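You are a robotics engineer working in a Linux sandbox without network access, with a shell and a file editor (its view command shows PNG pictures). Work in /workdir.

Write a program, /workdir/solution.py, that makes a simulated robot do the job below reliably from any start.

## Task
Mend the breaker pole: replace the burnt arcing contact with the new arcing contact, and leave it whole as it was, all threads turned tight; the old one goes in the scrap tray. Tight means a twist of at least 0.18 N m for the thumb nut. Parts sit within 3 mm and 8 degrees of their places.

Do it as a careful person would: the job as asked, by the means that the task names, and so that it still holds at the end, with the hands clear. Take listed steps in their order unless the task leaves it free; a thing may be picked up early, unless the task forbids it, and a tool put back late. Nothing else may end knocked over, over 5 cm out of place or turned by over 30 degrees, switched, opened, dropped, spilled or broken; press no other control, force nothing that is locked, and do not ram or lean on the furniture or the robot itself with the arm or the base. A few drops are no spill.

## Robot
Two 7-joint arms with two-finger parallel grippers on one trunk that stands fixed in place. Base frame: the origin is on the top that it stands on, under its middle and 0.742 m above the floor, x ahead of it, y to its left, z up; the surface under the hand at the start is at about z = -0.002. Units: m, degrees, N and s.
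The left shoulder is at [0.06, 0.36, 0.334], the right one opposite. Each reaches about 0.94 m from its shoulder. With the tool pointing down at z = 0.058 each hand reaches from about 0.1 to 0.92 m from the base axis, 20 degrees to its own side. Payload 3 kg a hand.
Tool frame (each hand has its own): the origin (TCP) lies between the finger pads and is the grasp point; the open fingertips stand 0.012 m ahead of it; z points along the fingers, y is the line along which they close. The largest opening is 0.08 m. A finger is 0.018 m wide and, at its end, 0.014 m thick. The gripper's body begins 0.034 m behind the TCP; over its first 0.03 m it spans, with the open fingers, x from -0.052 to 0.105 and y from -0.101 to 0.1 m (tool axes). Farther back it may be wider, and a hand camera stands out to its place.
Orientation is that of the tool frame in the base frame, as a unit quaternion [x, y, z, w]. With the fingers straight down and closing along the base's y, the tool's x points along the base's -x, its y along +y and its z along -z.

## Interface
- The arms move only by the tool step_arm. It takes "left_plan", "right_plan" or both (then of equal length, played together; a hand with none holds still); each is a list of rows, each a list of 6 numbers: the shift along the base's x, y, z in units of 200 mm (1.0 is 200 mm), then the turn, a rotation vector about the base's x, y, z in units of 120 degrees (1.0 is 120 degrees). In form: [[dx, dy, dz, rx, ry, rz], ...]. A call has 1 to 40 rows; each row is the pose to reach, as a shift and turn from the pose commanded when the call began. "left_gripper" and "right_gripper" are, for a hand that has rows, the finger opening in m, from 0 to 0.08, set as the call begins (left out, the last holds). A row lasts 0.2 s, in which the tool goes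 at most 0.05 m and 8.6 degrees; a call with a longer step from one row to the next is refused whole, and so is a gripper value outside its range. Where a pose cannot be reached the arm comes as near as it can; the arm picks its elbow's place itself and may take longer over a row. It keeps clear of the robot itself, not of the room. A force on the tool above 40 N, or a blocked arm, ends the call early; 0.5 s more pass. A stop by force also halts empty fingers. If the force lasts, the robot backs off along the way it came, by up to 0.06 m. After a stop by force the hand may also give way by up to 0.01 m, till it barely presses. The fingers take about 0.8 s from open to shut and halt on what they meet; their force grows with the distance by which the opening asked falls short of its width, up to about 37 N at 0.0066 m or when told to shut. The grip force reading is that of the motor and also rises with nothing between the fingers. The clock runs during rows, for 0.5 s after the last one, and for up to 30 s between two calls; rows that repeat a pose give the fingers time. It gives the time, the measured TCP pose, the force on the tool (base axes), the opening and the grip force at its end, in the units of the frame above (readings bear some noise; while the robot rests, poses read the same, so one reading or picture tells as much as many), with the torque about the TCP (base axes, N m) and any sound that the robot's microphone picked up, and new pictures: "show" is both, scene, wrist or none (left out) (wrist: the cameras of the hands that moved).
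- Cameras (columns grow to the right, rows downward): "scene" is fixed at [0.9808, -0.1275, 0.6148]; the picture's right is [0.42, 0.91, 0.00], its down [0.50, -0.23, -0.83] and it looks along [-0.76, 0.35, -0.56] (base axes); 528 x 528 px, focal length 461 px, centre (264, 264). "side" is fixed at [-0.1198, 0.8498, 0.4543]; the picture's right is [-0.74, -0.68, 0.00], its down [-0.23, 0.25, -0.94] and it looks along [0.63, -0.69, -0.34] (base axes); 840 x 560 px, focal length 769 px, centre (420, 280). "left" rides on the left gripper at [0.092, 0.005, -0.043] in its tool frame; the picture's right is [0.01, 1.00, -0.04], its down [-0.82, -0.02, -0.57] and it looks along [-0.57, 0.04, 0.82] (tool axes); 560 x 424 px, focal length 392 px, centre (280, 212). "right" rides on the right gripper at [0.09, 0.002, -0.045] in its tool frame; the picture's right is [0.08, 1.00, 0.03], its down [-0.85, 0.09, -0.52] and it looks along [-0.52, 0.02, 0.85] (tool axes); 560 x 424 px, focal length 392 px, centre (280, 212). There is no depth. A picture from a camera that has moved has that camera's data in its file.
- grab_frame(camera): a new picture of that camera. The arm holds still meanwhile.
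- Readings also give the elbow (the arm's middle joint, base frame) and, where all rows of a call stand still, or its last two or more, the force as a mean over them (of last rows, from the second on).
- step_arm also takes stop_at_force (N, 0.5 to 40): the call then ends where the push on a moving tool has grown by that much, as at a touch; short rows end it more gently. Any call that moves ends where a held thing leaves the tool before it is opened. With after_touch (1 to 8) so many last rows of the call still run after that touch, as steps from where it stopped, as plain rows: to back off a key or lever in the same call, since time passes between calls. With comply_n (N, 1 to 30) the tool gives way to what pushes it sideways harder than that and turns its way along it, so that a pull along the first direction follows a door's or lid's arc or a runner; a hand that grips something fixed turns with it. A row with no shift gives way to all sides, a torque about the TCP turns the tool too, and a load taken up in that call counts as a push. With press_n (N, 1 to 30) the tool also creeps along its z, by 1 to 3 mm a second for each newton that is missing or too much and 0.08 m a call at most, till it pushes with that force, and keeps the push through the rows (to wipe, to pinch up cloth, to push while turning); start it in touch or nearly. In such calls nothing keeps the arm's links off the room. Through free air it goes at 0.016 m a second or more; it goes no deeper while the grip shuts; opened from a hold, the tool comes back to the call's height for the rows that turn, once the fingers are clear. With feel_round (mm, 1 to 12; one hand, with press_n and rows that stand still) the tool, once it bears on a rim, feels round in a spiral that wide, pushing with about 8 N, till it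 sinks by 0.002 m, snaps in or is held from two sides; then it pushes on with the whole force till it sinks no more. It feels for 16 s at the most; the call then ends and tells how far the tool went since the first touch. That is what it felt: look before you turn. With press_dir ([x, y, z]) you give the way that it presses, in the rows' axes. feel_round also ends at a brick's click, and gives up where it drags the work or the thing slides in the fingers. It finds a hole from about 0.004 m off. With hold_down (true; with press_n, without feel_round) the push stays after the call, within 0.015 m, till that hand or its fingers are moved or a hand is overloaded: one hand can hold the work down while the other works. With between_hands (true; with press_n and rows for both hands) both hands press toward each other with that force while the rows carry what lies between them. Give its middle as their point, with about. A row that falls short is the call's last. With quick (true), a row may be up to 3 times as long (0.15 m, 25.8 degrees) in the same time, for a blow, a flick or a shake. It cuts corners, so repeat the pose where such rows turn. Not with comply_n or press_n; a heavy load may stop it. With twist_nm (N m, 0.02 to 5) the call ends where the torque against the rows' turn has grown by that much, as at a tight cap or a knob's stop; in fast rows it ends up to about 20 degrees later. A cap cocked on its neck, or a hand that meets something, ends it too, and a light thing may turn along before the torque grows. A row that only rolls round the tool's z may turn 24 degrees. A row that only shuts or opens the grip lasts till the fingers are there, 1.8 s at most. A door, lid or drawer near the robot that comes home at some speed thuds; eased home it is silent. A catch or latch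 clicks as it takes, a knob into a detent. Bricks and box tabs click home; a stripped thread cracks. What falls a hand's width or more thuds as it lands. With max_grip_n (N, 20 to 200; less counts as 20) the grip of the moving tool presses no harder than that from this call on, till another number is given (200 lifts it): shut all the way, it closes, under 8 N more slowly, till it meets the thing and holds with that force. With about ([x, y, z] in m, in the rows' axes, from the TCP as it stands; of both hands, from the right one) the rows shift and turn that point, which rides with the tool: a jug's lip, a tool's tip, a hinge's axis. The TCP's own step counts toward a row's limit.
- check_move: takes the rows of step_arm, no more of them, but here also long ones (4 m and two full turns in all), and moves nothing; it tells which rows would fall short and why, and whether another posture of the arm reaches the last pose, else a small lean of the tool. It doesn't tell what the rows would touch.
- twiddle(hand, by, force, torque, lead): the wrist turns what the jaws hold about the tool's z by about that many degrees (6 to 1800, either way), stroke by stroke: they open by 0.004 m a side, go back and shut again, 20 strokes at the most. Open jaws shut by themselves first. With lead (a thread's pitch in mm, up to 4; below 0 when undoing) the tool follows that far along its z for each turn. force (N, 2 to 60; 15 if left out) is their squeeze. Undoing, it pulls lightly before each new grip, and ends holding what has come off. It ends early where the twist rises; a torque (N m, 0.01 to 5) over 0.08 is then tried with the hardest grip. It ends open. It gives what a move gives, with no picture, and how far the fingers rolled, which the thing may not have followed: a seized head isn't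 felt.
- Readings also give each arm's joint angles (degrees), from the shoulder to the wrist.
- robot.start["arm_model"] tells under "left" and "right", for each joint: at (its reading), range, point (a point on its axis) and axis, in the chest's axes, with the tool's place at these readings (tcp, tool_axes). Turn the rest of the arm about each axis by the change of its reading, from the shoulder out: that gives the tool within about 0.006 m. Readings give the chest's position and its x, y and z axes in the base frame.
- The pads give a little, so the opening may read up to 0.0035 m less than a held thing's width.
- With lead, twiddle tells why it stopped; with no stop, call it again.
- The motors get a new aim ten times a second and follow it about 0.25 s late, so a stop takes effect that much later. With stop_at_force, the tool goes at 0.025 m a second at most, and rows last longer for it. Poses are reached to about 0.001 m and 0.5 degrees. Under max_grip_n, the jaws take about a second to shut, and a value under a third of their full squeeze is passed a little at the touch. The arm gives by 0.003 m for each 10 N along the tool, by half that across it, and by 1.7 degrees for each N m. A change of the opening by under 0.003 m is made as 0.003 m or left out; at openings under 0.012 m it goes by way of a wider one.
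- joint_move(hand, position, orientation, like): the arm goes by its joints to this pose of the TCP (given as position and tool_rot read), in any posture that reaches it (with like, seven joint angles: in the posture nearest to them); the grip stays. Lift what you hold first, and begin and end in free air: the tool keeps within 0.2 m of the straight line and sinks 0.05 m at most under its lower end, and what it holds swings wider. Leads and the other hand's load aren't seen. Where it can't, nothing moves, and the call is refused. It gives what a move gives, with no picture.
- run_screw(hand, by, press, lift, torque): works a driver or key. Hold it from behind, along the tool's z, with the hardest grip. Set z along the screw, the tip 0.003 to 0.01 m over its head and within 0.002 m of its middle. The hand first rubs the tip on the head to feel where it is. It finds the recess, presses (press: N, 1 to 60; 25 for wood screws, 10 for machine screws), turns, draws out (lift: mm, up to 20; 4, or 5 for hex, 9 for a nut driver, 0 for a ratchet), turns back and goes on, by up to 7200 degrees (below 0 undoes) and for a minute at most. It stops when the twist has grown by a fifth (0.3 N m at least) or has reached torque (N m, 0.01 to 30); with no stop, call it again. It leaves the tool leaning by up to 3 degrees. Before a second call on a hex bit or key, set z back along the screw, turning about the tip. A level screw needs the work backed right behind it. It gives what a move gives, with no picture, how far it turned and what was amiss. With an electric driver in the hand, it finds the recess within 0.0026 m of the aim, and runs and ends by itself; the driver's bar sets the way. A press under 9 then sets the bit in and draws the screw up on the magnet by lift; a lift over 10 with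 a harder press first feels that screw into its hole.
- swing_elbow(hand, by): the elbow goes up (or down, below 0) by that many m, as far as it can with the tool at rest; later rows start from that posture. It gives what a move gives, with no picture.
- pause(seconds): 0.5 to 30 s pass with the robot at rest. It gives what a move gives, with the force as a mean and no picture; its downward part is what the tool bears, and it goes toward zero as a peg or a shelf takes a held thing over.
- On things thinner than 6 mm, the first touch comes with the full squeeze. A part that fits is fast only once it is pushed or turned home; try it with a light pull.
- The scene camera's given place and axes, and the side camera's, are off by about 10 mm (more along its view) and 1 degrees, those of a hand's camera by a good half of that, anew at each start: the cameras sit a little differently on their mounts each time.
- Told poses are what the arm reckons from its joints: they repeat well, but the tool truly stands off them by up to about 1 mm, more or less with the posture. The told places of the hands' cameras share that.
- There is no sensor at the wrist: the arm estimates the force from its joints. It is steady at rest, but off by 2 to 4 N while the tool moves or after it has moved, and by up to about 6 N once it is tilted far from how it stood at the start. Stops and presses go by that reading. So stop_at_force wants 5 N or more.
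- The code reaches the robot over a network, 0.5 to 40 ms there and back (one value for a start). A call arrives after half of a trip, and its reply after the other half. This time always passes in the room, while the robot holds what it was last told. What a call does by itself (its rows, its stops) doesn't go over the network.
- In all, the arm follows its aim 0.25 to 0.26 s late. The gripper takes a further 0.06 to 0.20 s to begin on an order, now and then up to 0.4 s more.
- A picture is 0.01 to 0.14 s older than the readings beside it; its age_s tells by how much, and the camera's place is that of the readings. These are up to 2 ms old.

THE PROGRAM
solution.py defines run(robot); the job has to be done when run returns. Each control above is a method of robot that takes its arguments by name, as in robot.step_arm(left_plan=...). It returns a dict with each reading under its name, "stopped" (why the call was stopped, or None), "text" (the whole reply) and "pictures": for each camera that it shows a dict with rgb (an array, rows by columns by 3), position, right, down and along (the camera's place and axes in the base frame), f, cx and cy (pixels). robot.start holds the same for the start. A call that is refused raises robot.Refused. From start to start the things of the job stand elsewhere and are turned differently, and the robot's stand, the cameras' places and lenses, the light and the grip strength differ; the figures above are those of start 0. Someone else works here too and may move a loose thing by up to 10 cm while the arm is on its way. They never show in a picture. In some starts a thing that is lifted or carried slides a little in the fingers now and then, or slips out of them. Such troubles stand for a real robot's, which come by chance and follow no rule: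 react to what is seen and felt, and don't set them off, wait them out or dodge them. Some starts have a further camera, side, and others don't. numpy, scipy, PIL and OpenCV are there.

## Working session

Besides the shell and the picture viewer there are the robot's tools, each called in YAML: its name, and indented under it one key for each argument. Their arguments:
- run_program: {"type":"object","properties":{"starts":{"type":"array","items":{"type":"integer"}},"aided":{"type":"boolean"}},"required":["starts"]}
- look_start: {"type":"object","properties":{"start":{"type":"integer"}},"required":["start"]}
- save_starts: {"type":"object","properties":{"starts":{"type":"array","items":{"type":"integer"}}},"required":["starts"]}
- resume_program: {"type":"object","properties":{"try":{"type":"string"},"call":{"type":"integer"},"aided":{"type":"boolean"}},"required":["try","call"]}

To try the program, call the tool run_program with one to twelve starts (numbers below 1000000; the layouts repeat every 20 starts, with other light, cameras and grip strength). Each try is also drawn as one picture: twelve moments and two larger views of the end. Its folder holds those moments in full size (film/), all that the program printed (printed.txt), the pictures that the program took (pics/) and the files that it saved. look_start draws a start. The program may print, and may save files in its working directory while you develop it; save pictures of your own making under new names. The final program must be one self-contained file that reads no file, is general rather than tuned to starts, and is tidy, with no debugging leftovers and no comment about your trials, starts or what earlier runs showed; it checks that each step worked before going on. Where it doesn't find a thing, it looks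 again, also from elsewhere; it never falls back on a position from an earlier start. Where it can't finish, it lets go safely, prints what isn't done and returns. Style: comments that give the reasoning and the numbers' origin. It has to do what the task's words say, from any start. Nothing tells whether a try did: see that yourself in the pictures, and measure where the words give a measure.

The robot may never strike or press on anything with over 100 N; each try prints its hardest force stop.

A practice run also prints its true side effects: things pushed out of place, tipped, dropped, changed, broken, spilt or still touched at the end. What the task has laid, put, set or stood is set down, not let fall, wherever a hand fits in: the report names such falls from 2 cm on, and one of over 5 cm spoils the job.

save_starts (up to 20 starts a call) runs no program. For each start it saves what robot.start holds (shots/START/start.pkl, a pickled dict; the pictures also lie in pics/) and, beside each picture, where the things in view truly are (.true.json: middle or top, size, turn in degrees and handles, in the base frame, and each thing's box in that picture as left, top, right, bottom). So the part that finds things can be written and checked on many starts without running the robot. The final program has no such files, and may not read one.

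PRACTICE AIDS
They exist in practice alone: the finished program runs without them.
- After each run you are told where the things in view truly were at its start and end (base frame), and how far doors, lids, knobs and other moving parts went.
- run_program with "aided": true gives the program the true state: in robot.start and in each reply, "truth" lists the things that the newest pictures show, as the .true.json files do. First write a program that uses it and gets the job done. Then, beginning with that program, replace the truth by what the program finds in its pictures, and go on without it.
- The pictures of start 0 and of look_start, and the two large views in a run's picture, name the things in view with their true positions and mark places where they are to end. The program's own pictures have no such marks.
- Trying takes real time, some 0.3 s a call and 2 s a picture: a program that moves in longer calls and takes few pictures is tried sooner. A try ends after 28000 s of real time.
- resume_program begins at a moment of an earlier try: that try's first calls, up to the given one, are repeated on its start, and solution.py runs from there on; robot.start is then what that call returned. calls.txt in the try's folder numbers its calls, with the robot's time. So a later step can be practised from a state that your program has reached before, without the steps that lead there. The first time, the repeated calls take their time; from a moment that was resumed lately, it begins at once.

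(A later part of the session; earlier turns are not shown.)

```bash
cd /workdir && cat src/40_job.py
```

```text
# ----------------------------------------------------------------------------------------- the job

HOVER = 0.06  # from this far behind its grasp a thing is in the middle of the hand camera's picture
SEEN = 0.72  # support that counts as a sighting: from close by the thing gives 0.8 to 1, look-alikes up to 0.7
SWING = 25  # degrees each way that the hand can roll beside the hood, with 7 to spare
LEAD = 2 * SWING / 360 * MM  # a nut's travel in one stroke, at 1 mm a turn
BACK_OFF = 9 * MM  # between strokes the jaws open by this much, so that they pass the nut's knurls
PARTS = {  # shape, seat on the pole, yaw (that of the nuts puts the hand's camera outward), depth of the fit
    "left nut": (NUT, (0, STUD_Y, EAR_TOP), -90, 16),
    "right nut": (NUT, (0, -STUD_Y, EAR_TOP), 90, 16),
    "hood": (HOOD, (0, 0, BODY_TOP), 0, 23),
    "keeper": (KEEPER, (0, 0, BODY_TOP), 0, 34),
    "burnt contact": (BURNT_CONTACT, (0, 0, SOCKET_FLOOR), 0, 14),
    "new contact": (NEW_CONTACT, (0, 0, SOCKET_FLOOR), 0, 14),
}


def squared(thing):
    """A thing in the tool frame, turned about the TCP till its sides lie flat on the pads."""
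    jaws = thing.R[1] * (1, 1, 0)
    jaws = thing.R @ unit(jaws if thing.shape is NUT else jaws * (abs(jaws) == abs(jaws).max()))
    return Pose((0, 0, 0), spin(unit(np.cross(jaws, (0, 1, 0))) * np.arccos(min(jaws[1], 1)))) @ thing


class Workplace:
    """The two arms and what they have found out about the bench."""

    def __init__(self, robot):
        self.robot = robot
        self.bench = Bench(stands=Thing(STANDS, (0, 0, 0), np.eye(3)))
        self.right, self.left = self.arms = [Arm(robot, name, self.bench) for name in ("right", "left")]
        self.arm = self.right

    def seat(self, name):
        """The part as it sits when it is home."""
        shape, point, yaw, _ = PARTS[name]
        return self.bench["pole"].part(shape, point).moved(R=turn("z", yaw))

    def seated(self, name):
        """Whether it is in or on its seat: in line with it, though perhaps up to 13 mm short of home."""
        thing = self.bench[name]
        return (name in PARTS and not 8 < thing.tilt < 172
                and np.linalg.norm((thing.middle - self.seat(name).middle) * (1, 1, 0.3)) < 4 * MM)

    def rest(self, arm):
        """Park the hand high up on its own side, out of the other arm's way."""
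        arm.travel(hand_pose((0.38, 0.62 * arm.side, 0.42), -45 * arm.side))

    def use(self, arm):
        """One arm works while the other waits aside."""
        if arm is not self.arm:
            self.rest(self.arm)
            self.arm = arm
            if arm.pole is not None:
                self.align_bench()

    def align_bench(self):
        """The arms disagree by up to 1 mm on where things are; go by the one at work."""
        shift = self.arm.pole.p - self.bench["pole"].p
        self.bench.update({name: thing.moved(shift) for name, thing in self.bench.items()})
        self.bench.level = self.arm.pole.p[2]

    def survey(self):
        """Find everything on the bench, and calibrate both hand cameras while the pole is still shut."""
        for arm in self.arms:  # the hands may start just behind the leaflet, whose top is below 0.3 m
            arm.line(arm.aim.raised(0.40 - arm.aim.p[2]))
        self.rest(self.left)
        views = self.find_fixtures()
        self.calibrate(views)
        pole = self.right.pole
        self.bench.update(pole=pole, upstand=Thing(UPSTAND, pole.p, pole.R))
        self.bench.level = pole.p[2]
        # The first pictures are read again, now that the camera and the bench's height are known.
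        views = [View(view.picture, self.right.mount, self.right.white, view.fingers) for view in views]
        if "leaflet" in self.bench:
            leaflet = self.bench["leaflet"].raised(pole.p[2])
            found = [search(view, [leaflet], disc(0.03, 0.004), 0.004, [pole], grow=0.1) for view in views]
            self.bench["leaflet"] = best([(0.6, leaflet)], *found)[1]
        for name, thing in (("tray", Thing(TRAY, pole.p, pole.R)), ("new contact", pole.part(NEW_CONTACT))):
            self.bench[name] = thing
            support, seen = best(*(self.scan(view, name, thing.shape.rests[:1], on_top=False) for view in views))
            self.bench[name] = seen or thing
            if support < SEEN:
                self.hunt(name)
        self.use(self.left)
        self.calibrate([])
        self.bench["pole"] = pole.part(BODY)
        self.bench.update({name: self.seat(name) for name in PARTS if name != "new contact"})
        self.align_bench()

    def find_fixtures(self):
        """Find the pole, and the leaflet that the hands must keep off, from a safe height.
        Both face the robot more or less. Gives the pictures, which cover the bench in front of it."""
        poles = [laid(CLOSED_POLE, turn("z", yaw), scale)
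                 for yaw in range(-24, 25, 6) for scale in (0.9, 0.97, 1.04, 1.11)]
        leaflets = [Thing(LEAFLET, (0, 0, 0), turn("z", yaw) @ LEAFLET_LEAN, scale)
                    for yaw in range(-40, 41, 4) for scale in (0.97, 1.04, 1.11)]
        views, found = [], {"pole": [], "leaflet": []}
        for x, y in itertools.product((0.36, 0.48), (-0.25, 0, 0.22)):
            self.arm.travel(hand_pose((x, y, 0.40), pitch=25))
            view = self.arm.look()
            views.append(view)
            middle = view.on_level(view.centre, 0)
            for name, guesses, radius, step in (("pole", poles, 0.22, 0.008), ("leaflet", leaflets, 0.36, 0.012)):
                found[name] += search(view, guesses, middle + disc(radius, step), step, grow=0.1)
            if len(views) >= 3 and all(best(sightings)[0] > SEEN for sightings in found.values()):
                break
        self.bench.update({name: thing for name, sightings in found.items() if (thing := agreed(views, sightings))})
        if "pole" not in self.bench:
            raise Stuck("the pole can't be found")
        return views

    def calibrate(self, views):
        """Take six more pictures round the pole and feel the hood's height; that calibrates the camera."""
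        arm, pole, views = self.arm, self.bench["pole"], list(views)
        top = pole.at((0, 0, HOOD_TOP))
        for x, y, z, yaw, pitch in ((-0.02, 0, 0.11, 0, 0), (0.05, 0, 0.06, 0, 25), (0, 0.02, 0.06, 85, 0),
                                    (0, 0, 0.07, 170, 0), (0, 0.02, 0.05, 45, 0), (0, 0, 0.05, 0, 0)):
            arm.travel(arm.above(hand_pose(top + (x, y * arm.side, z), pole.yaw - yaw * arm.side, pitch)))
            views.append(arm.look())
        arm.grip(0)
        if not arm.touch(hand_pose(top - 0.02 * UP, pole.yaw), 1.2 * MM):
            raise Stuck("the hood isn't where it was seen")
        height = arm.pose.p[2] - TIP
        arm.line(arm.aim.raised(0.04))
        arm.mount, arm.pole, agreeing = calibrate(views, pole, height)
        if len(agreeing) < 5:
            raise Stuck(f"the {arm.name} camera's pictures of the pole don't agree")
        # The hood is plain grey, so its colour in the pictures is the cast of the light and the camera.
        greys = np.concatenate([view.colour_of(arm.pole, "grey") for view in agreeing])
        arm.white = np.median(greys / greys.mean(1, keepdims=True), 0)

    def hiders(self, name):
        """All that may stand between the camera and the thing."""
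        return self.bench.others(name) + self.arm.load

    def scan(self, view, name, rests, radius=0.4, on_top=True):
        """Search a picture for the thing, lying in these ways on the bench or on other things."""
        thing = self.bench[name]
        step = 0.006 if thing.shape in (TRAY, HOOD) else 0.003
        places = view.on_level(view.centre, 0) + disc(radius, step)
        places = places[self.bench.covers(places)]
        places = places[self.bench.over(places) == self.bench.over(places, but=["leaflet"])]
        if thing.shape is TRAY:
            places[:, 2] = self.bench.level
        else:
            places[:, 2] = self.bench.over(places, but=[name])
            middles = places + 0.015 * UP
            places = places[view.open_to(middles, self.hiders(name)) & view.busy(middles, 20)
                            & (on_top | (places[:, 2] == self.bench.level))]
        return search(view, lying(thing.shape, thing.scale, rests), places, step, self.hiders(name),
                      tries=6, grow=0.05 * (thing.shape is TRAY))

    def scan_leaning(self, view, name, point):
        """Search round a point for a thing that has fallen against another, and so lies at any angle."""
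        thing = self.bench[name]
        degrees, radius, step = (20, 0.06, 0.008) if thing.shape is HOOD else (30, 0.09, 0.004)
        turns = [turn("y", tilt) @ turn("z", way) for tilt in range(20, 180, degrees)
                 for way in np.arange(0, thing.shape.repeat, degrees / np.sin(np.radians(tilt)))]
        places = point * (1, 1, 0) + disc(radius, step)
        places[:, 2] = self.bench.level if thing.shape is HOOD else self.bench.over(places, but=[name, "leaflet"])
        return search(view, lying(thing.shape, thing.scale, turns), places[view.busy(places + 0.015 * UP, 20)], step,
                      self.hiders(name), tries=20, rise=0.02, lean=10)

    def strange(self, view, point, radius, name=None):
        """The points of the bench, round this one, where the picture shows something but the known things."""
        points = point * (1, 1, 0) + self.bench.level * UP + disc(radius, 0.003)
        unexplained = view.open_to(points, self.hiders(name), grow=7)  # 7 mm for what the shapes leave out
        return points[self.bench.covers(points) & view.busy(points, 1) & unexplained]

    def record(self, name, seen):
        """Of the poses that look alike, the one nearest to the last is taken."""
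        twins = seen.twins() + (seen.flipped.twins() if seen.shape is KEEPER else [])
        self.bench[name] = min(twins, key=lambda twin: angle_between(twin.R, self.bench[name].R))

    def sight(self, name, view):
        """Whether the picture shows the thing about where it should be; its pose is corrected."""
        thing, hiders = self.bench[name], self.hiders(name)
        if 8 < thing.tilt < 172:
            # A lying thing may be seen end-on: too little to better its pose, but enough to tell it from bare bench.
            seen = refine([view], thing, hiders, slide=MM)
            self.note(name, view, view.support(seen, hiders), seen)  #DEV
            return view.support(seen, hiders) > 0.15
        if self.seated(name):  # it may be higher or lower, but has little play
            guesses, shifts = [thing.raised(z * MM) for z in range(-6, 7, 2)], disc(0, 1)
            freedom = {"slide": 0.3 * MM, "rise": 2 * MM}
        else:
            guesses, shifts = [thing.moved(R=turn("z", yaw)) for yaw in (-10, 0, 10)], disc(0.02, 0.002)
            freedom = {"grow": 0.05 * (thing.shape is TRAY)}
        support, seen = best(search(view, guesses, shifts, 0.002, hiders, **freedom))
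        self.note(name, view, support, seen)  #DEV
        if support >= SEEN:
            self.record(name, thing.moved(seen.p - thing.p) if thing.shape is NUT and thing.tilt < 8 else seen)
        return support >= SEEN

    def pictures_of(self, point, distance, count):
        """Up to so many pictures of a point from different sides, by whichever arm gets there."""
        views = []
        for arm in [self.arm] if self.arm.held else sorted(self.arms, key=lambda arm: arm is not self.arm):
            middle = arm.roll(hand_pose(point))[0]
            for yaw in (-100, 0, 100, 50, -50) if count > 1 else (0, 50, -50, 100, -100):
                for pitch in (10, 30, -10, 50):
                    # The camera's line of sight, from its nominal mount in the tool frame.
                    pose = hand_pose(point, middle + yaw, pitch)
                    pose = pose.moved(-pose.R @ (np.array([0.091, 0, -0.044]) + distance * np.array([-0.5, 0, 0.87])))
                    pose = arm.above(pose)
                    if len(views) < count and arm.strain(pose) < 0.8 and self.bench.covers(arm.skin(pose, WIDE)).all():
                        self.use(arm)
                        if arm.reaches(pose):
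                            arm.travel(pose, None if arm.held else WIDE)
                            views.append(arm.look())
                            break
            if len(views) >= min(count, 2):
                break
        return views

    def inspect(self, name, point):
        """Look at a place from three sides; the thing is there if one pose explains two pictures."""
        views, shape = self.pictures_of(point, 0.22, 3), self.bench[name].shape
        hiders, found = self.hiders(name), []

        def rated(thing, doubt):
            """A freer fit always matches a little better, and is doubted for that. The other nut doesn't count."""
            doubt += any(t.shape is shape and np.linalg.norm(t.middle - thing.middle) < 0.01 for t in hiders)
            return np.mean(sorted([0, 0, *(view.support(thing, hiders) for view in views)])[-2:]) - doubt, thing

        if name in PARTS:  # it may have dropped back onto its seat, straight or askew
            thing = best(rated(self.seat(name).raised(z * MM), 0) for z in range(PARTS[name][3]))[1]
            found.append(rated(refine(views, thing, hiders, slide=0.5 * MM, rise=MM), 0))
            found.append(rated(refine(views, thing, hiders, (9, 7, 5, 3, 2), 2 * MM, 2 * MM, lean=10), 0.05))
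        for leaning, view in itertools.product((False, True), views):  # leaning is rare and slow to search for
            if best(found)[0] < (0.8 if leaning else 0.85) and not (leaning and shape is TRAY):
                leads = self.scan_leaning(view, name, point) if leaning else self.scan(view, name, shape.rests, 0.16)
                for _, thing in sorted(leads, key=lambda lead: -lead[0])[:3]:
                    found.append(rated(refine(views, thing, hiders), 0))
                    if shape is not TRAY:
                        # One picture leaves the distance open: try others along the line of sight.
                        ray = unit(view.eye - thing.middle)
                        thing = best(rated(thing.moved(ray * d * MM), 0) for d in np.arange(-30, 45, 1.5))[1]
                        found.append(rated(refine(views, thing, hiders, rise=0.005), 0.03))
                        found.append(rated(refine(views, thing, hiders, (7, 5, 3, 2), rise=0.005, lean=10), 0.07))
        if shape is HOOD:  # its slots repeat, so a fit may be one slot off
            shifted = [best(found)[1].part(HOOD, (0, y, 0)) for y in about(7)]
            found += [rated(refine(views, thing, hiders, rise=0.005, lean=10), 0.07) for thing in shifted]
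        support, seen = best(found)
        [self.note(name, view, support, seen, "inspect") for view in views]  #DEV
        if support >= SEEN:
            self.record(name, seen)
        return support >= SEEN

    def hunt(self, name):
< truncated lines 254-449 >
...)), arm.opening
        self.carried = name  #DEV
        if seated:  # slowly out of its fit; the keeper's snap takes up to 25 N
            if not arm.line(arm.aim.raised((PARTS[name][3] + 6) * MM), 2 * MM):
                self.release(name, thing)
                raise Mishap("it didn't come off")

    def unscrew(self, name, take, width):
        """Turn the nut off in short strokes; gives how far it then sits from where it should in the hand."""
        arm = self.arm
        for stroke in range(75):  # 10 turns; the thread holds for up to 8
            here = take.raised(stroke * LEAD)
            arm.stroke(width + BACK_OFF, here.moved(R=turn("z", -SWING)))
            before = arm.pose.p[2]
            # Each stroke also pulls up by 2 mm, about 5 N: the hand only follows once the nut is free.
            arm.stroke(0, here.moved(2 * MM * UP, turn("z", SWING)))
            if arm.pose.p[2] - before > 1.2 * MM:
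                arm.line(arm.aim.raised(3 * MM), rest=2)
                if arm.pose.p[2] - before > 3.8 * MM:
                    self.note("strokes", stroke)  #DEV
                    self.threads[name] = max(self.threads[name], stroke * LEAD)
                    return (before - here.p[2]) * UP
                arm.line(here.moved(R=turn("z", SWING)))
        arm.grip(width + BACK_OFF)
        raise Mishap("the nut doesn't come off")

    def check_hold(self, view):
        """See whether the thing has slid or swung between the pads, and allow for it."""
        arm = self.arm
        spread = np.array([2 * MM, 2 * MM, 3])  # across the pads, along the fingers, degrees about the jaws' line

        def placed(x):
            return arm.pose @ Pose((x[0], 0, x[1]), turn("y", x[2])) @ arm.held

        def support(x):
            return view.support(placed(x), least=0.08)

        def merit(x):
            return support(x) - 0.01 * np.linalg.norm(x / spread)

        def fitted(x):
            return fit(lambda x: [(view, placed(x), ())], x, spread, (6, 3, 2))

        x = near = fitted(np.zeros(3))
        # Little of it shows between the fingers, so a far pose has to fit better than the near one by 0.45.
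        if merit(near) < 1 - 0.45:
            depth = (TIP - arm.held.skin[:, 2].min()) / MM  # it can slide till its top is at the fingertips
            starts = np.mgrid[-6:7:1.5, -3:max(depth, 10):1.5, -20:21:5].reshape(3, -1).T * (MM, MM, 1)
            far = max(map(fitted, sorted(starts, key=merit)[-4:]), key=merit)
            x = far if merit(far) > merit(near) + 0.45 else near
        self.note("held", view, support(x), placed(x), x, merit(near).round(2), near)  #DEV
        # One picture places it to about 1.5 mm; short of 2 mm the pose from the grasp is the better one.
        if support(x) > SEEN and np.linalg.norm(placed(x).p - arm.load[0].p) > 2 * MM:
            arm.held = arm.pose.inverse @ placed(x)

    def release(self, name, thing):
        """Open, and back off to where the camera sees what was let go."""
        arm = self.arm
        self.bench[name], arm.held = thing, None
        arm.grip(arm.width + self.gap)
        arm.line(backed(arm.aim, HOVER), 0.015, rest=2)

    def is_bare(self, view, thing):
        """Whether the picture shows nothing where the thing is to stand."""
        odd = self.strange(view, thing.middle, 0.1)
        self.note("bare", (thing.over(odd, 0.01) > 0).sum())  #DEV
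        return (thing.over(odd, 0.01) > 0).sum() < 15  # a quarter of the points that a nut would cover

    def lower(self, name, put):
        """Let the thing down till it bears, and let go."""
        arm = self.arm
        arm.touch(put.raised(0.015), 4 * MM)
        for _ in range(2):  # a false alarm doesn't come twice
            if arm.pose.p[2] - put.p[2] > 3 * MM:
                arm.touch(put.raised(-0.012))
        self.note("down", arm.pose.p - put.p)  #DEV
        if arm.pose.p[2] - put.p[2] > SLIDE:
            self.shunned.append(put.p * (1, 1, 0))
            raise Mishap("it met something on the way down")
        self.release(name, put @ arm.held)
        if self.bench[name].tilt > 8 or not self.sight(name, arm.look()):  # let go at a tilt, it drops and may roll
            self.hunt(name)

    def set_aside(self, name):
        """Put what is in the hand down on a place that is seen to be free."""
        arm = self.arm
        for _ in range(4):
            way = self.plan(name, self.free_spots(name))
            if way is None:
                break
            goal = way[1] @ arm.held
            arm.travel(way[1].raised(0.08))
            view = arm.look()
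            self.check_hold(view)
            if self.is_bare(view, goal):
                return self.lower(name, goal @ arm.held.inverse)
            self.shunned.append(goal.p)
        self.shunned.clear()
        raise Mishap("there is no free place for it")


class Job(Handling):
    """The repair itself. Each step tells whether it is done, and is tried again till it is."""

    def fetch(self, name, goals):
        """Take the thing so that it can go to a goal. Where it lies badly for that, it is first
        righted or moved into the open, and the answer is no."""
        direct = abs(self.bench[name].tilt - goals[0][1].tilt) < 25 and self.plan(name, goals)
        if not direct:
            self.shunned.append(self.bench[name].middle)
        way = direct or self.plan(name, self.free_spots(name))
        if way is None or len(self.failed) >= 4:
            self.failed.clear()
            if not self.seated(name):
                self.drag(name)
            raise Mishap("the hands can't get at it")
        self.pick(name, way[0], way[2])
        if not direct:
            self.set_aside(name)
        return bool(direct)

    def take_off(self, name):
        """Take a part off the pole and stand it on the bench, clear of everything else."""
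        def aside():
            return self.bench.over(self.bench[name].skin * (1, 1, 0), 0.005, [name]).max() <= self.bench.level

        if not aside() and self.fetch(name, self.free_spots(name)):
            self.set_aside(name)
        return aside()

    def scrap(self, name):
        """Set a part down in the tray, as near to its middle as the hand can."""
        def spots():
            thing, tray = self.thing(name), self.bench["tray"]
            R = np.eye(3) if thing.tilt < 30 else turn("z", -thing.yaw) @ thing.R
            ways = [laid(thing.shape, turn("z", tray.yaw + yaw) @ R, thing.scale) for yaw in range(0, 360, 45)]
            return [(np.hypot(x, y) / 2, there.moved(tray.at((x, y, 4))))
                    for x, y, there in itertools.product((0, -12, 12), (0, -24, 24), ways)]

        def in_tray():
            return (abs(self.bench["tray"].local(self.bench[name].middle)) < (40, 55, 38)).all()

        if not in_tray() and self.fetch(name, spots()):
            arm = self.arm
            for _ in range(3):
                tray, way = self.bench["tray"], self.plan(name, spots())
                if way is None:
                    raise Mishap("the tray is out of this arm's reach")
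                goal = way[1] @ arm.held
                arm.travel(way[1].raised(0.08))
                view = arm.look()
                self.check_hold(view)
                if not self.sight("tray", view):
                    self.hunt("tray")
                elif np.linalg.norm(self.bench["tray"].p - tray.p) < 6 * MM:
                    self.lower(name, goal @ arm.held.inverse)
                    break
            else:
                raise Mishap("the tray isn't seen twice in one place")
            if not self.sight("tray", self.arm.look()):
                self.hunt("tray")
        return in_tray()

    def check_on(self, name):
        """A last look into the tray, which someone may have moved since the part was put in."""
        views = self.pictures_of(self.bench[name].middle, 0.22, 1)
        for each in ("tray", name):
            if not any(self.sight(each, view) for view in views):
                self.hunt(each)
        return self.scrap(name)

    def put_on(self, name):
        """Fit a part and make it fast; it has to be seen home then, within the 3 mm that the task allows."""
        if not self.fetch(name, [(0, self.seat(name))]):
            return False
        seat = self.seat(name)
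        # A nut that was found loose catches its thread up to 2 mm higher than it was unscrewed.
        self.insert(name, seat.raised(max(self.threads.values()) + MM) if seat.shape is NUT else seat)
        fast = self.screw(name) if seat.shape is NUT else self.press(name)
        # The keeper looks the same on both faces; if it went down without a snap, it is upside down.
        self.release(name, seat.flipped if name == "keeper" and not fast else seat)
        if not self.sight(name, self.arm.look()):
            self.hunt(name)
        self.note("home", self.bench[name].p - self.seat(name).p, fast)  #DEV
        return fast and self.seated(name) and np.linalg.norm(self.bench[name].p - self.seat(name).p) < 2.5 * MM

    def insert(self, name, goal):
        """Lower the part into its fit; where it lands on the rim, feel round for the way in."""
        def is_in():
            """A part that has missed stands at least 5 mm too high."""
            return arm.pose.p[2] - put.p[2] < 4.5 * MM and np.linalg.norm(arm.pose.p - put.p) < 7 * MM

        arm = self.arm
        arm.travel((goal @ arm.held.inverse).raised(HOVER - 0.005))
        view = arm.look()
        self.check_hold(view)
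        pole = refine([view], self.bench["pole"], self.hiders("pole"), slide=0.002)  #DEV
        self.note("pole", pole.at(PARTS[name][1]) - self.seat(name).p, round(pole.yaw - self.bench["pole"].yaw, 2))  #DEV
        put, arm.snapped = goal @ arm.held.inverse, False
        entry = put.raised(self.seat(name).at(PARTS[name][3] * UP)[2] - goal.p[2] + 8 * MM)
        arm.touch(entry, 4 * MM)
        arm.settle(entry)
        arm.touch(put.raised(-8 * MM))
        if not is_in():
            self.note("missed", arm.pose.p - put.p)  #DEV
            arm.play([arm.aim] * 2, press_n=10, feel_round=4)
        self.note("insert", arm.pose.p - put.p, round(wrap(arm.pose.yaw - put.yaw), 2))  #DEV
        if not is_in():
            arm.line(arm.aim.raised(0.03), 2 * MM)
            raise Mishap("it didn't go into its seat")

    def press(self, name):
        """Push it home: such fits take up to 25 N. The keeper has to be heard to snap; the hood only rests."""
        arm = self.arm
        if name != "hood":
            for _ in range(2):
                arm.play([arm.aim] * 14, press_n=30)
                self.note("press", 0, arm.force, arm.snapped)  #DEV
                if arm.snapped or name != "keeper":
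                    break
            # The arm gives 3 mm for each 10 N: take that back, or the fingers spring down as they open.
            arm.line(arm.aim.raised(0.3 * MM * max(arm.force[2], 0)), 3 * MM)
            arm.aim = arm.pose
        return arm.snapped or name != "keeper"

    def screw(self, name):
        """Run the nut down in strokes; tells whether it got tight."""
        arm, seat = self.arm, self.seat(name)
        point, lift, _, _ = NUT.grips[0]
        home, opening = hand_pose(seat.at((point + lift) * UP), seat.yaw), arm.width + BACK_OFF
        self.bench[name], arm.held = seat, None
        arm.grip(opening)
        arm.line(home.raised(self.threads[name]))
        stops = 0
        for stroke in range(85):  # the thread takes up to 8 turns, and may take one or two to catch
            height = max(self.threads[name] - stroke * LEAD, 0)
            end = home.moved((height - MM) * UP, turn("z", -SWING))  # a push of 1 mm starts the thread
            arm.stroke(opening, home.moved(height * UP, turn("z", SWING)))
            if stops == 4:
                return True
            if height > 0:
                arm.stroke(0, end)
            else:
                # The torque reading wanders by 0.1 N m, so 0.3 is asked for the 0.18 needed, four strokes
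                # running. Each stroke is finished all the same: the pads then slip, at 0.4 to 0.6 N m.
                arm.grip(0)
                stops = 0 if arm.play(arm.toward(end, MM, 5), twist_nm=0.3) else stops + 1
                if stops:
                    arm.line(end)
                self.note("twist", stroke, stops)  #DEV
            if abs(arm.opening - arm.width) > PAD_GIVE:  # the nut isn't between the fingers
                break
        return False

    def achieve(self, step, name):
        """Try a step till it is done. Standing a fallen part up again can take several of the tries."""
        lost, trouble, self.failed = False, "it never came out right", []
        for _ in range(20):
            self.taken = None
            try:
                if self.arm.held:  # a fresh grasp mends a bad one
                    self.set_aside(name)
                elif lost:
                    self.hunt(name)
                lost = False
                if step(name):
                    return
            except Mishap as mishap:
                lost, trouble = True, str(mishap)
                if isinstance(mishap, Slip):
                    self.forget_load(name)
                elif self.taken:
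                    self.failed.append(self.taken)
        raise Stuck(trouble)

    def forget_load(self, name):
        """After a slip: open at once, as the fingers may have shut on something else, and expect
        the thing below the hand."""
        arm, thing = self.arm, self.arm.load[0]
        self.bench[name], arm.held = thing.raised(self.bench.over(thing.p[None])[0]), None
        arm.grip(arm.width + self.gap)

    def let_go(self, name):
        """Put down what is in the hand and take the hands away."""
        with contextlib.suppress(Mishap, Stuck):
            if self.arm.held:
                self.set_aside(name)
        with contextlib.suppress(Mishap):
            if self.arm.held:
                self.arm.touch(self.arm.pose.raised(-self.arm.pose.p[2]), 3 * MM)
                self.release(name, self.arm.load[0])
        self.arm.held = None
        with contextlib.suppress(Mishap):
            self.rest(self.arm)


def run(robot):
    job = Job(robot)
    steps = [(job.take_off, name) for name in ("left nut", "right nut", "hood", "keeper")]
    steps += [(job.scrap, "burnt contact")]
    steps += [(job.put_on, name) for name in ("new contact", "keeper", "hood", "right nut", "left nut")]
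    steps += [(job.check_on, "burnt contact")]
    try:
        job.survey()
        while steps:
            job.achieve(*steps[0])
            steps.pop(0)
    except Exception as trouble:  # whatever it is, the hands still have to let go safely
        log(traceback.format_exc())  #DEV
        print(f"Stopped: {trouble}. Not done:",
              "; ".join(f"{step.__name__.replace('_', ' ')} the {name}" for step, name in steps))
    job.let_go(steps[0][1] if steps else None)
```

```bash
cd /workdir && sed -n 252,452p src/40_job.py
```

```text
    def hunt(self, name):
        """Find a thing that isn't where it was: first near there, then all over the bench."""
        last = self.bench[name].middle
        if self.inspect(name, last):
            return
        points = [np.array([x, y, 0]) for x in (0.22, 0.44) for y in (-0.4, -0.2, 0, 0.2, 0.4)]
        for point in [last, *sorted(points, key=lambda point: np.linalg.norm(point - last))]:
            for view in self.pictures_of(point, 0.36, 1):
                support, seen = best(self.scan(view, name, self.bench[name].shape.rests))
                self.note(name, view, support, seen, "wide")  #DEV
                # From this far a weak likeness is worth a closer look, and so is 3 square cm of anything unknown.
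                leads, odd = [seen.middle] if support > 0.55 else [], self.strange(view, point, 0.2, name)
                if len(odd) > 30:
                    crowds = np.linalg.norm(odd[::5, None] - odd, axis=2) < 0.05
                    middle = odd[crowds[crowds.sum(1).argmax()]].mean(0)
                    leads.append(view.on_level(view.project(middle), self.bench.level + 0.03))
                if any(self.inspect(name, lead) for lead in leads):
                    return
        raise Stuck(f"the {name} can't be found")


class Handling(Workplace):
    """Taking things up and setting them down.

    Grasps and places are rated on one scale of cost, on which 100 is a grasp at the very limit of
    the reach. As bad are a hand that leans by 33 degrees, or a hold with the fingertips alone.
    """

    def __init__(self, robot):
        super().__init__(robot)
        self.gap = 0.0  # how much wider than the thing in the hand the fingers have room to open
        self.shunned = []  # places where something was in the way
        self.taken = None  # the arm and tool pose of the grasp in use
        self.failed = []  # the grasps of this step that led nowhere
        self.threads = dict.fromkeys(PARTS, 0.0)  # how far each part had to be unscrewed

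    def thing(self, name):
        """The thing, on the bench or in the hand."""
        return self.bench.get(name) or self.arm.load[0]

    def free_spots(self, name):
        """Rated places to put the thing, clear of the others, and upright if one move can make it so."""
        thing, spots = self.thing(name), []
        step = 0.03 if thing.tilt < 8 else 0.05
        # Between the arms' feet and the board at the back, where the hands work pointing down.
        grid = np.mgrid[0.2:0.57:step, -0.42:0.44:step, 0:1].reshape(3, -1).T + self.bench.level * UP
        grid = grid[abs(grid[:, 1] - self.bench["pole"].p[1]) < BENCH_SIDE * MM - 0.12]  # well off the edges
        grid = np.array([p for p in grid if all(np.linalg.norm((p - q)[:2]) > 0.08 for q in self.shunned[-5:])])
        owner = self.left if name == "left nut" else self.right  # the arm that will fetch it
        plain = [owner.strain(hand_pose(p, owner.roll(hand_pose(p))[0])) for p in grid]
        axis = unit(np.cross(thing.R[:, 2], UP)) if thing.tilt < 172 else thing.R[:, 1]
        # Best is upright, then a tilt from which it drops upright. Failing that, a thing on its head
        # is laid on its side (108 degrees is near enough to drop there), and any other is moved as it
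        # lies to where the hand has more room.
        if thing.tilt < 8:
            tilts = {0: 0}
        elif thing.tilt < 130:
            tilts = {thing.tilt: 1000, min(thing.tilt, thing.shape.steady): 120, 0: 0}
        else:
            tilts = {thing.tilt: 1000, 108: 0, 360 - 108: 0}
        for tilt, penalty in tilts.items():
            R = spin(axis * np.radians(thing.tilt - tilt)) @ thing.R
            for yaw in (0, -45, 45) if thing.tilt < 8 else range(0, 360, 45):
                there = laid(thing.shape, turn("z", yaw) @ R, thing.scale)
                room = np.r_[there.skin, there.at(np.outer((90, 140, 190), UP))]  # and the hand, over its top
                points = (grid[:, None] + np.unique(room.round(2) * (1, 1, 0), axis=0) + MM * UP).reshape(-1, 3)
                # 3 cm all round is needed for the open fingers; up to 12 cm more room is better.
                crowded = [(self.bench.over(points, margin, [name]) > 0).reshape(len(grid), -1).any(1)
                           for margin in (0.03, 0.05, 0.08, 0.12)]
                strains = plain
                if tilt >= 80:  # it stays lying: some arm has to get at it the way that rights it
                    facing = np.degrees(np.arctan2(*-there.R[1::-1, 2]))
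                    strains = [min(arm.strain(hand_pose(p, facing, -20)) for arm in self.arms) for p in grid]
                costs = (penalty + 150 * np.linalg.norm(grid - thing.p, axis=1) + 40 * np.sum(crowded, 0)
                         + 120 * np.minimum(strains, 1.5) ** 2)
                spots += [(cost, there.moved(p)) for cost, p in zip(costs[~crowded[0]], grid[~crowded[0]])]
        return spots

    def grasps(self, name, gap, skews):
        """Rated ways to take it: (cost, the thing as one of its twins, tool pose, width)."""
        thing = self.bench[name]
        for twin, (point, lift, yaw, width) in itertools.product(thing.twins(), thing.shape.grips):
            centre, jaws, width = twin.at(point * UP), twin.R @ turn("z", yaw)[:, 1], width * thing.scale * MM
            if abs(jaws[2]) > 0.7:  # at over 45 degrees one finger would have to get under it
                continue
            sides, down = centre + np.outer((-0.45, 0.45), jaws * width), unit(jaws * jaws[2] - UP)
            top = (sides[:, 2] + thing.over(sides)).mean()
            twin = thing if 25 < thing.tilt < 172 else twin  # the goals of a lying thing count from its own axes
            # Pitched one way the hand's back meets the bench at 50 degrees, the other way its camera at 22.
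            for pitch, skew in itertools.product((0, -20, 20, 35, 47, -35), skews):
                R = turn("z", skew) @ spin(jaws * np.radians(pitch)) @ np.c_[np.cross(jaws, down), jaws, down]
                take = Pose(centre + lift * (thing.tilt < 130) * thing.scale * MM * UP, R)
                x, y, z = ((thing.skin - take.p) @ R).T
                short = max(-z.min() - 0.031, 0)  # the palm is 34 mm behind the TCP
                if short > 0.3 * width or any((abs(x) < 0.011) & (abs(y) > (width + gap) / 2) & (z < 0.01)):
                    continue
                take = backed(take, short)
                tips = Thing(fingers_shape(round(width + gap, 3)), take.p, take.R).skin[:, 2].min()
                rise = max(thing.skin[:, 2].min() + 1.5 * MM - tips, 0)
                cost = 3 * (180 - take.tilt) + yaw / 3 + 4 * abs(skew) + 5 * short / MM
                yield cost, twin, take.raised(rise), width
                # Beside something tall it is taken with the last 5 mm of the fingertips.
                if top - 5 * MM - tips > rise + 2 * MM and not short:
                    yield cost + 100, twin, take.raised(min(top - 5 * MM - tips, rise + 0.01)), width

    def plan(self, name, goals):
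        """The easiest way to get the thing to one of the rated goals: (take, put, width), or None.
        The arm that does it is made the one at work."""
        def fits(arm, pose, width):
            return self.bench.over(arm.skin(pose, width + gap), margin, [name]).max() < -0.3 * MM

        holding = self.arm.held is not None
        goals = sorted(goals, key=lambda goal: goal[0])
        uprights = np.reshape([goal.R[2] for _, goal in goals], (-1, 3))
        # First with room to spare, then closely, then with jaws that turn the thing as they shut.
        for margin, gap, skews in ((0.008, 0.016, [0]), (0.002, 0.008, [0]), (0.002, 0.016, (-30, -15, 15, 30))):
            if holding:
                takes = [(self.arm, 0, self.thing(name), self.arm.pose, self.arm.width)]
            else:
                takes = [(arm, cost + 100 * arm.strain(take) ** 2 + 15 * (arm is not self.arm), twin, take, width)
                         for cost, twin, take, width in self.grasps(name, gap, skews) for arm in self.arms
                         if arm.strain(take) < 1 and fits(arm, take, width) and fits(arm, backed(take, HOVER), width)]
            options = []
            for arm, cost, twin, take, width in takes:
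                cost += 100 * sum(arm is by and angle_between(take.R, pose.R) < 10 for by, pose in self.failed)
                grasp = squared(take.inverse @ twin).inverse
                # The hand may lean by up to 64 degrees as it lets go.
                for extra, goal in itertools.compress(goals, uprights @ grasp.R[:, 2] < -np.cos(np.radians(64))):
                    put = goal @ grasp
                    if (strain := arm.strain(put)) < 1:
                        extra += 100 * strain ** 2 + abs(wrap(put.yaw - take.yaw)) / 8 + 3 * (180 - put.tilt)
                        options.append((cost + extra, arm, twin, take, put, width))
            refused = []
            for _, arm, twin, take, put, width in sorted(options, key=lambda option: option[0]):
                end = backed(put, 4 * MM * (holding or len(skews) > 1))  # at worst the fingertips may touch down first
                if (refused.count((arm, take)) < (8 if holding else 3)
                        and arm.skin(end, width + gap)[:, 2].min() > self.bench.level and fits(arm, end, width)):
                    self.use(arm)
                    if arm.reaches(put) if holding else arm.reaches(backed(take, HOVER), take, put):
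                        if not holding:
                            self.bench[name] = self.bench[name].moved(R=twin.R @ self.bench[name].R.T)
                        self.gap = gap
                        return take, put, width
                    refused.append((arm, take))
        return None

    def drag(self, name):
        """Where the fingers have no room round a thing, their shut tips press on it and draw it 3 cm into the open."""
        thing = self.bench[name]

        def crowding(shift):
            """Running into something on the way counts far more than coming near it."""
            points = np.concatenate([thing.skin + share * shift for share in (0.3, 0.6, 1)]) + 2 * MM * UP
            return sum(weight * (self.bench.over(points, margin, [name]) > 0).sum()
                       for margin, weight in ((0, 20), (0.015, 1), (0.03, 1)))

        shifts = sorted((turn("z", way) @ (0.03, 0, 0) for way in range(0, 360, 15)), key=crowding)
        top = thing.middle + thing.over(thing.middle[None]) * UP
        for shift, pitch, arm, yaw in itertools.product(shifts[:6], (0, 20, -20, 35), self.arms, range(0, 360, 15)):
            # The tips are 18 mm wide, so they can stand 5 mm toward the open side.
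            pose = backed(hand_pose(top + 5 * MM * unit(shift), self.bench["pole"].yaw + yaw, pitch), TIP)
            hand = np.concatenate([arm.skin(pose.moved(share * shift), 0) for share in (0, 1)])
            if arm.strain(pose) < 0.8 and self.bench.over(hand, 2 * MM, [name]).max() < 0:
                self.use(arm)
                if arm.reaches(pose):
                    self.note("drag", shift, arm.name, yaw, pitch)  #DEV
                    arm.travel(pose.raised(0.012), 0)
                    if arm.touch(pose.raised(-8 * MM)):  # 8 N is twice the error of the force reading
                        arm.line(arm.aim.moved(shift), 2 * MM, press_n=8, press_dir=[0, 0, -1])
                    return

    def pick(self, name, take, width):
        """Look at the thing from just above, take it as it is seen to lie, and draw it off its seat."""
        arm, expected = self.arm, self.bench[name]
        arm.travel(backed(take, HOVER), width + self.gap)
        if not self.sight(name, arm.look()):
            raise Mishap("it isn't where it was")
        thing, seated = self.bench[name], self.seated(name)
        grasp = expected.inverse @ take
        take = thing @ grasp
        self.taken = arm, take
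        if arm.touch(take, 4 * MM) and arm.touch(take):  # a false alarm doesn't come twice
            arm.line(backed(arm.aim, 0.03))
            raise Mishap("something was in the fingers' way")
        arm.settle(take)
        if not arm.near(take, 3 * MM):
            raise Mishap("the arm doesn't reach it")
        if seated and thing.shape is NUT:
            offset = self.unscrew(name, take, width)
        else:
            offset = (take.p - arm.pose.p) @ take.R
            arm.grip(0)
        if abs(arm.opening - width) > PAD_GIVE:
            arm.grip(max(width, arm.opening) + self.gap)
            raise Mishap("the fingers didn't close on it")
        # The pads centre the thing between them, so only the error along them stays.
        arm.held, arm.width = squared(take.inverse @ self.bench.pop(name)).moved(offset * (1, 0, 1)), arm.opening
        self.carried = name  #DEV
        if seated:  # slowly out of its fit; the keeper's snap takes up to 25 N
            if not arm.line(arm.aim.raised((PARTS[name][3] + 6) * MM), 2 * MM):
```

```bash
cd /workdir && grep -n "drag" runs/033_*/printed.txt | cut -c1-200; ls runs | tail -15; cat lg.sh; cat build.sh
```

```text
032_start65
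032_start66
032_start67
033_start0
033_start1
033_start10
033_start13
033_start15
033_start16
033_start17
033_start2
033_start3
033_start4
033_start6
033_start9
#!/bin/bash
# lg.sh run_start from_call to_call
awk -v a=$2 -v b=$3 '{n=substr($1,2)+0; if(n>=a&&n<=b)print}' /workdir/runs/$1/log.txt | sed 's/array//g; s/(//g; s/)//g; s/  */ /g; s/step_arm stopped in //; s/; the commanded.*//' | awk '{k=$4" "$5" "$6; if(!(k==p && /inspect$/))print; p=k}' | cut -c1-${4:-190}
#!/bin/bash
# build.sh final | build.sh [drops per m] [short 0/1]
cd /workdir
if [ "$1" = final ]; then cat src/*.py | grep -v '#DEV' > solution.py
else cat src/*.py > solution.py; sed "s/@DROP@/${1:-0}/;s/@SHORT@/${2:-0}/" devlog.py >> solution.py; fi
python -m py_compile solution.py && wc -l solution.py
cat src/*.py | grep -v '#DEV' | awk 'length>120{print "LONG "NR": "length}'
```

```bash
cd /workdir && grep -n " drag" runs/033_*/log.txt | cut -c1-200
```

```text
runs/033_start13/log.txt:242:[977 1728] drag [30.  0.  0.] right 45 0
runs/033_start2/log.txt:248:[877 1388] drag [-28.98   7.76   0.  ] right 150 35
runs/033_start2/log.txt:258:[907 1428] drag [-28.98   7.76   0.  ] right 165 35
runs/033_start2/log.txt:376:[1050 1686] drag [-28.98   7.76   0.  ] right 165 35
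runs/033_start2/log.txt:407:[1079 1733] drag [-28.98   7.76   0.  ] right 0 -20
runs/033_start2/log.txt:496:[1166 1904] drag [-28.98   7.76   0.  ] right 0 -20
runs/033_start2/log.txt:525:[1193 1937] drag [-28.98   7.76   0.  ] right 180 35
runs/033_start2/log.txt:556:[1222 1985] drag [-28.98   7.76   0.  ] right 0 -20
runs/033_start2/log.txt:607:[1269 2072] drag [-28.98   7.76   0.  ] right 165 35
runs/033_start2/log.txt:658:[1316 2161] drag [-28.98   7.76   0.  ] right 0 -20
runs/033_start4/log.txt:183:[703 1061] drag [-7.76 28.98  0.  ] right 75 20
runs/033_start6/log.txt:78:[402 669] drag [ 25.98 -15.     0.  ] right 120 0
runs/033_start9/log.txt:77:[408 650] drag [15.   25.98  0.  ] right 0 0
runs/033_start9/log.txt:89:[435 690] drag [15.   25.98  0.  ] right 0 0
runs/033_start9/log.txt:123:[527 853] drag [15.   25.98  0.  ] right 0 0
runs/033_start9/log.txt:178:[675 1058] drag [15.   25.98  0.  ] right 0 0
runs/033_start9/log.txt:233:[822 1287] drag [15.   25.98  0.  ] right 0 0
```

```bash
cd /workdir && ./lg.sh 033_start2 810 1000 200
```

```text
[813 1252] 69_left_nut 0.97 [410.2, 300.5, -9.3], -98.6, 0 ERR [0.2 0.5 0.5] yaw -61.6 tilt 0
[816 1258] carry z0.091 op 25.1 grip 32 ERR [0.1 0.3 1. ] yaw -63.6 tilt 0 tool [-0.4 -0. 1. ]
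[818 1258] INJECTED DROP [286. 44. 108.]
[818 1262] step_arm heard: thud
[818 1262] carry z0.124 op 45.1 grip 0 ERR [ 13.5 131. 56.8] yaw -28.2 tilt 0 tool [-131.9 0.8 56.4]
[818 1262] !! Slip it slipped out of the fingers
[819 1263] >> hunt left nut
[836 1280] 70_left_nut 0.69 [268.6, -43.5, 104.3], -93.2, 48 ERR [ 5.1 58.7 51.5] yaw -25.2 tilt 0 inspect
[836 1280] inspect 17.4s False
[841 1302] 73_left_nut 1.00 [264.2, -95.1, 67.5], -5.1, 0 ERR [ 1.2 12.9 17.2] yaw 62.9 tilt 0 wide
[856 1325] 74_left_nut 0.64 [266. , -42.2, 113.6], 84.9, 90 ERR [ 3.7 73.5 55.6] yaw -27.1 tilt 0 inspect
[856 1325] inspect 19.0s False
[872 1361] 77_left_nut 0.78 [ 446.2, -113.7, 28.3], -12.2, 109 ERR [190.4 -7.2 -32.1] yaw 55.8 tilt 0 inspect
[872 1361] inspect 13.9s True
[872 1361] >> put_on left nut
[872 1361] plan 3.4s left nut left None
[877 1388] drag [-28.98 7.76 0. ] right 150 35
[885 1402] row 7 right hand: touch
[886 1406] !! Mishap the hands can't get at it
[886 1406] >> hunt left nut
[906 1428] 80_left_nut 0.82 [ 446.5, -121.5, 22.2], 23.7, 90 ERR [190.6 -10.3 -35.8] yaw -88.3 tilt 0 inspect
[906 1428] inspect 7.2s True
[906 1428] >> put_on left nut
[906 1428] plan 3.7s left nut right None
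[907 1428] drag [-28.98 7.76 0. ] right 165 35
[914 1450] row 8 right hand: touch
[915 1454] !! Mishap the hands can't get at it
[915 1454] >> hunt left nut
[935 1477] 83_left_nut 0.83 [ 461.9, -103.2, 39.4], -124.6, 90 ERR [194.5 -1.6 -18.6] yaw -56.6 tilt 0 inspect
[935 1477] inspect 7.0s True
[935 1477] >> put_on left nut
[936 1477] plan 3.4s left nut right 'take yaw 25 tilt 45', 'put', [478., 345., 14.], 178, 55, 0.016
[944 1499] 86_left_nut 0.42 [ 462.1, -103.6, 39.4], 172.3, 90 ERR [194.7 -1.9 -18.6] yaw 60.3 tilt 0
[945 1504] row 17 right hand: touch
[948 1507] step_arm the right upper arm leant on something, up to 21 N
[949 1509] step_arm the right upper arm leant on something, up to 136 N | hardest press of base, trunk or arm so far: 136 N | stopped in row 2 right hand: the arm was blocked upper arm on the robot's 
[950 1510] step_arm hardest press of base, trunk or arm so far: 136 N
[951 1512] step_arm the right upper arm leant on something, up to 58 N | hardest press of base, trunk or arm so far: 136 N | stopped in row 1 right hand: the arm was blocked upper arm on the robot's b
[952 1513] step_arm hardest press of base, trunk or arm so far: 136 N
[953 1514] step_arm hardest press of base, trunk or arm so far: 136 N
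[953 1514] !! Mishap the fingers didn't close on it
[953 1514] >> hunt left nut
[961 1516] step_arm hardest press of base, trunk or arm so far: 136 N
[962 1517] step_arm hardest press of base, trunk or arm so far: 136 N
[963 1518] step_arm hardest press of base, trunk or arm so far: 136 N
[964 1523] step_arm hardest press of base, trunk or arm so far: 136 N
[965 1524] step_arm hardest press of base, trunk or arm so far: 136 N
[966 1526] step_arm hardest press of base, trunk or arm so far: 136 N
[969 1526] step_arm hardest press of base, trunk or arm so far: 136 N
[970 1528] step_arm hardest press of base, trunk or arm so far: 136 N
[971 1529] step_arm hardest press of base, trunk or arm so far: 136 N
[974 1530] step_arm hardest press of base, trunk or arm so far: 136 N
[975 1534] step_arm hardest press of base, trunk or arm so far: 136 N
[976 1535] step_arm hardest press of base, trunk or arm so far: 136 N
[977 1536] step_arm hardest press of base, trunk or arm so far: 136 N
[978 1536] 87_left_nut 0.85 [ 465. , -106.3, 33.8], 2.2, 40 ERR [206.9 1.9 -18.3] yaw 70.2 tilt 0 inspect
[978 1536] inspect 7.4s True
[978 1536] >> put_on left nut
[978 1536] plan 6.7s left nut right None
[978 1536] !! Mishap the hands can't get at it
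[978 1536] >> hunt left nut
[980 1558] step_arm hardest press of base, trunk or arm so far: 136 N
[981 1560] step_arm hardest press of base, trunk or arm so far: 136 N
[982 1561] step_arm hardest press of base, trunk or arm so far: 136 N
[985 1562] step_arm hardest press of base, trunk or arm so far: 136 N
[986 1565] step_arm hardest press of base, trunk or arm so far: 136 N
[987 1566] step_arm hardest press of base, trunk or arm so far: 136 N
[988 1567] step_arm hardest press of base, trunk or arm so far: 136 N
[991 1568] step_arm hardest press of base, trunk or arm so far: 136 N
[992 1571] step_arm hardest press of base, trunk or arm so far: 136 N
[993 1572] step_arm hardest press of base, trunk or arm so far: 136 N
[994 1573] step_arm hardest press of base, trunk or arm so far: 136 N
[995 1573] 90_left_nut 0.91 [ 466.7, -107.3, 37.8], 3.0, 40 ERR [208.7 0.9 -14.3] yaw 71.0 tilt 0 inspect
[995 1573] inspect 2.6s True
[995 1573] >> put_on left nut
[995 1573] plan 7.1s left nut right None
[995 1573] !! Mishap the hands can't get at it
[995 1573] >> hunt left nut
[997 1593] step_arm hardest press of base, trunk or arm so far: 136 N
[998 1597] step_arm hardest press of base, trunk or arm so far: 136 N
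[999 1599] step_arm hardest press of base, trunk or arm so far: 136 N
[1000 1600] step_arm hardest press of base, trunk or arm so far: 136 N
```

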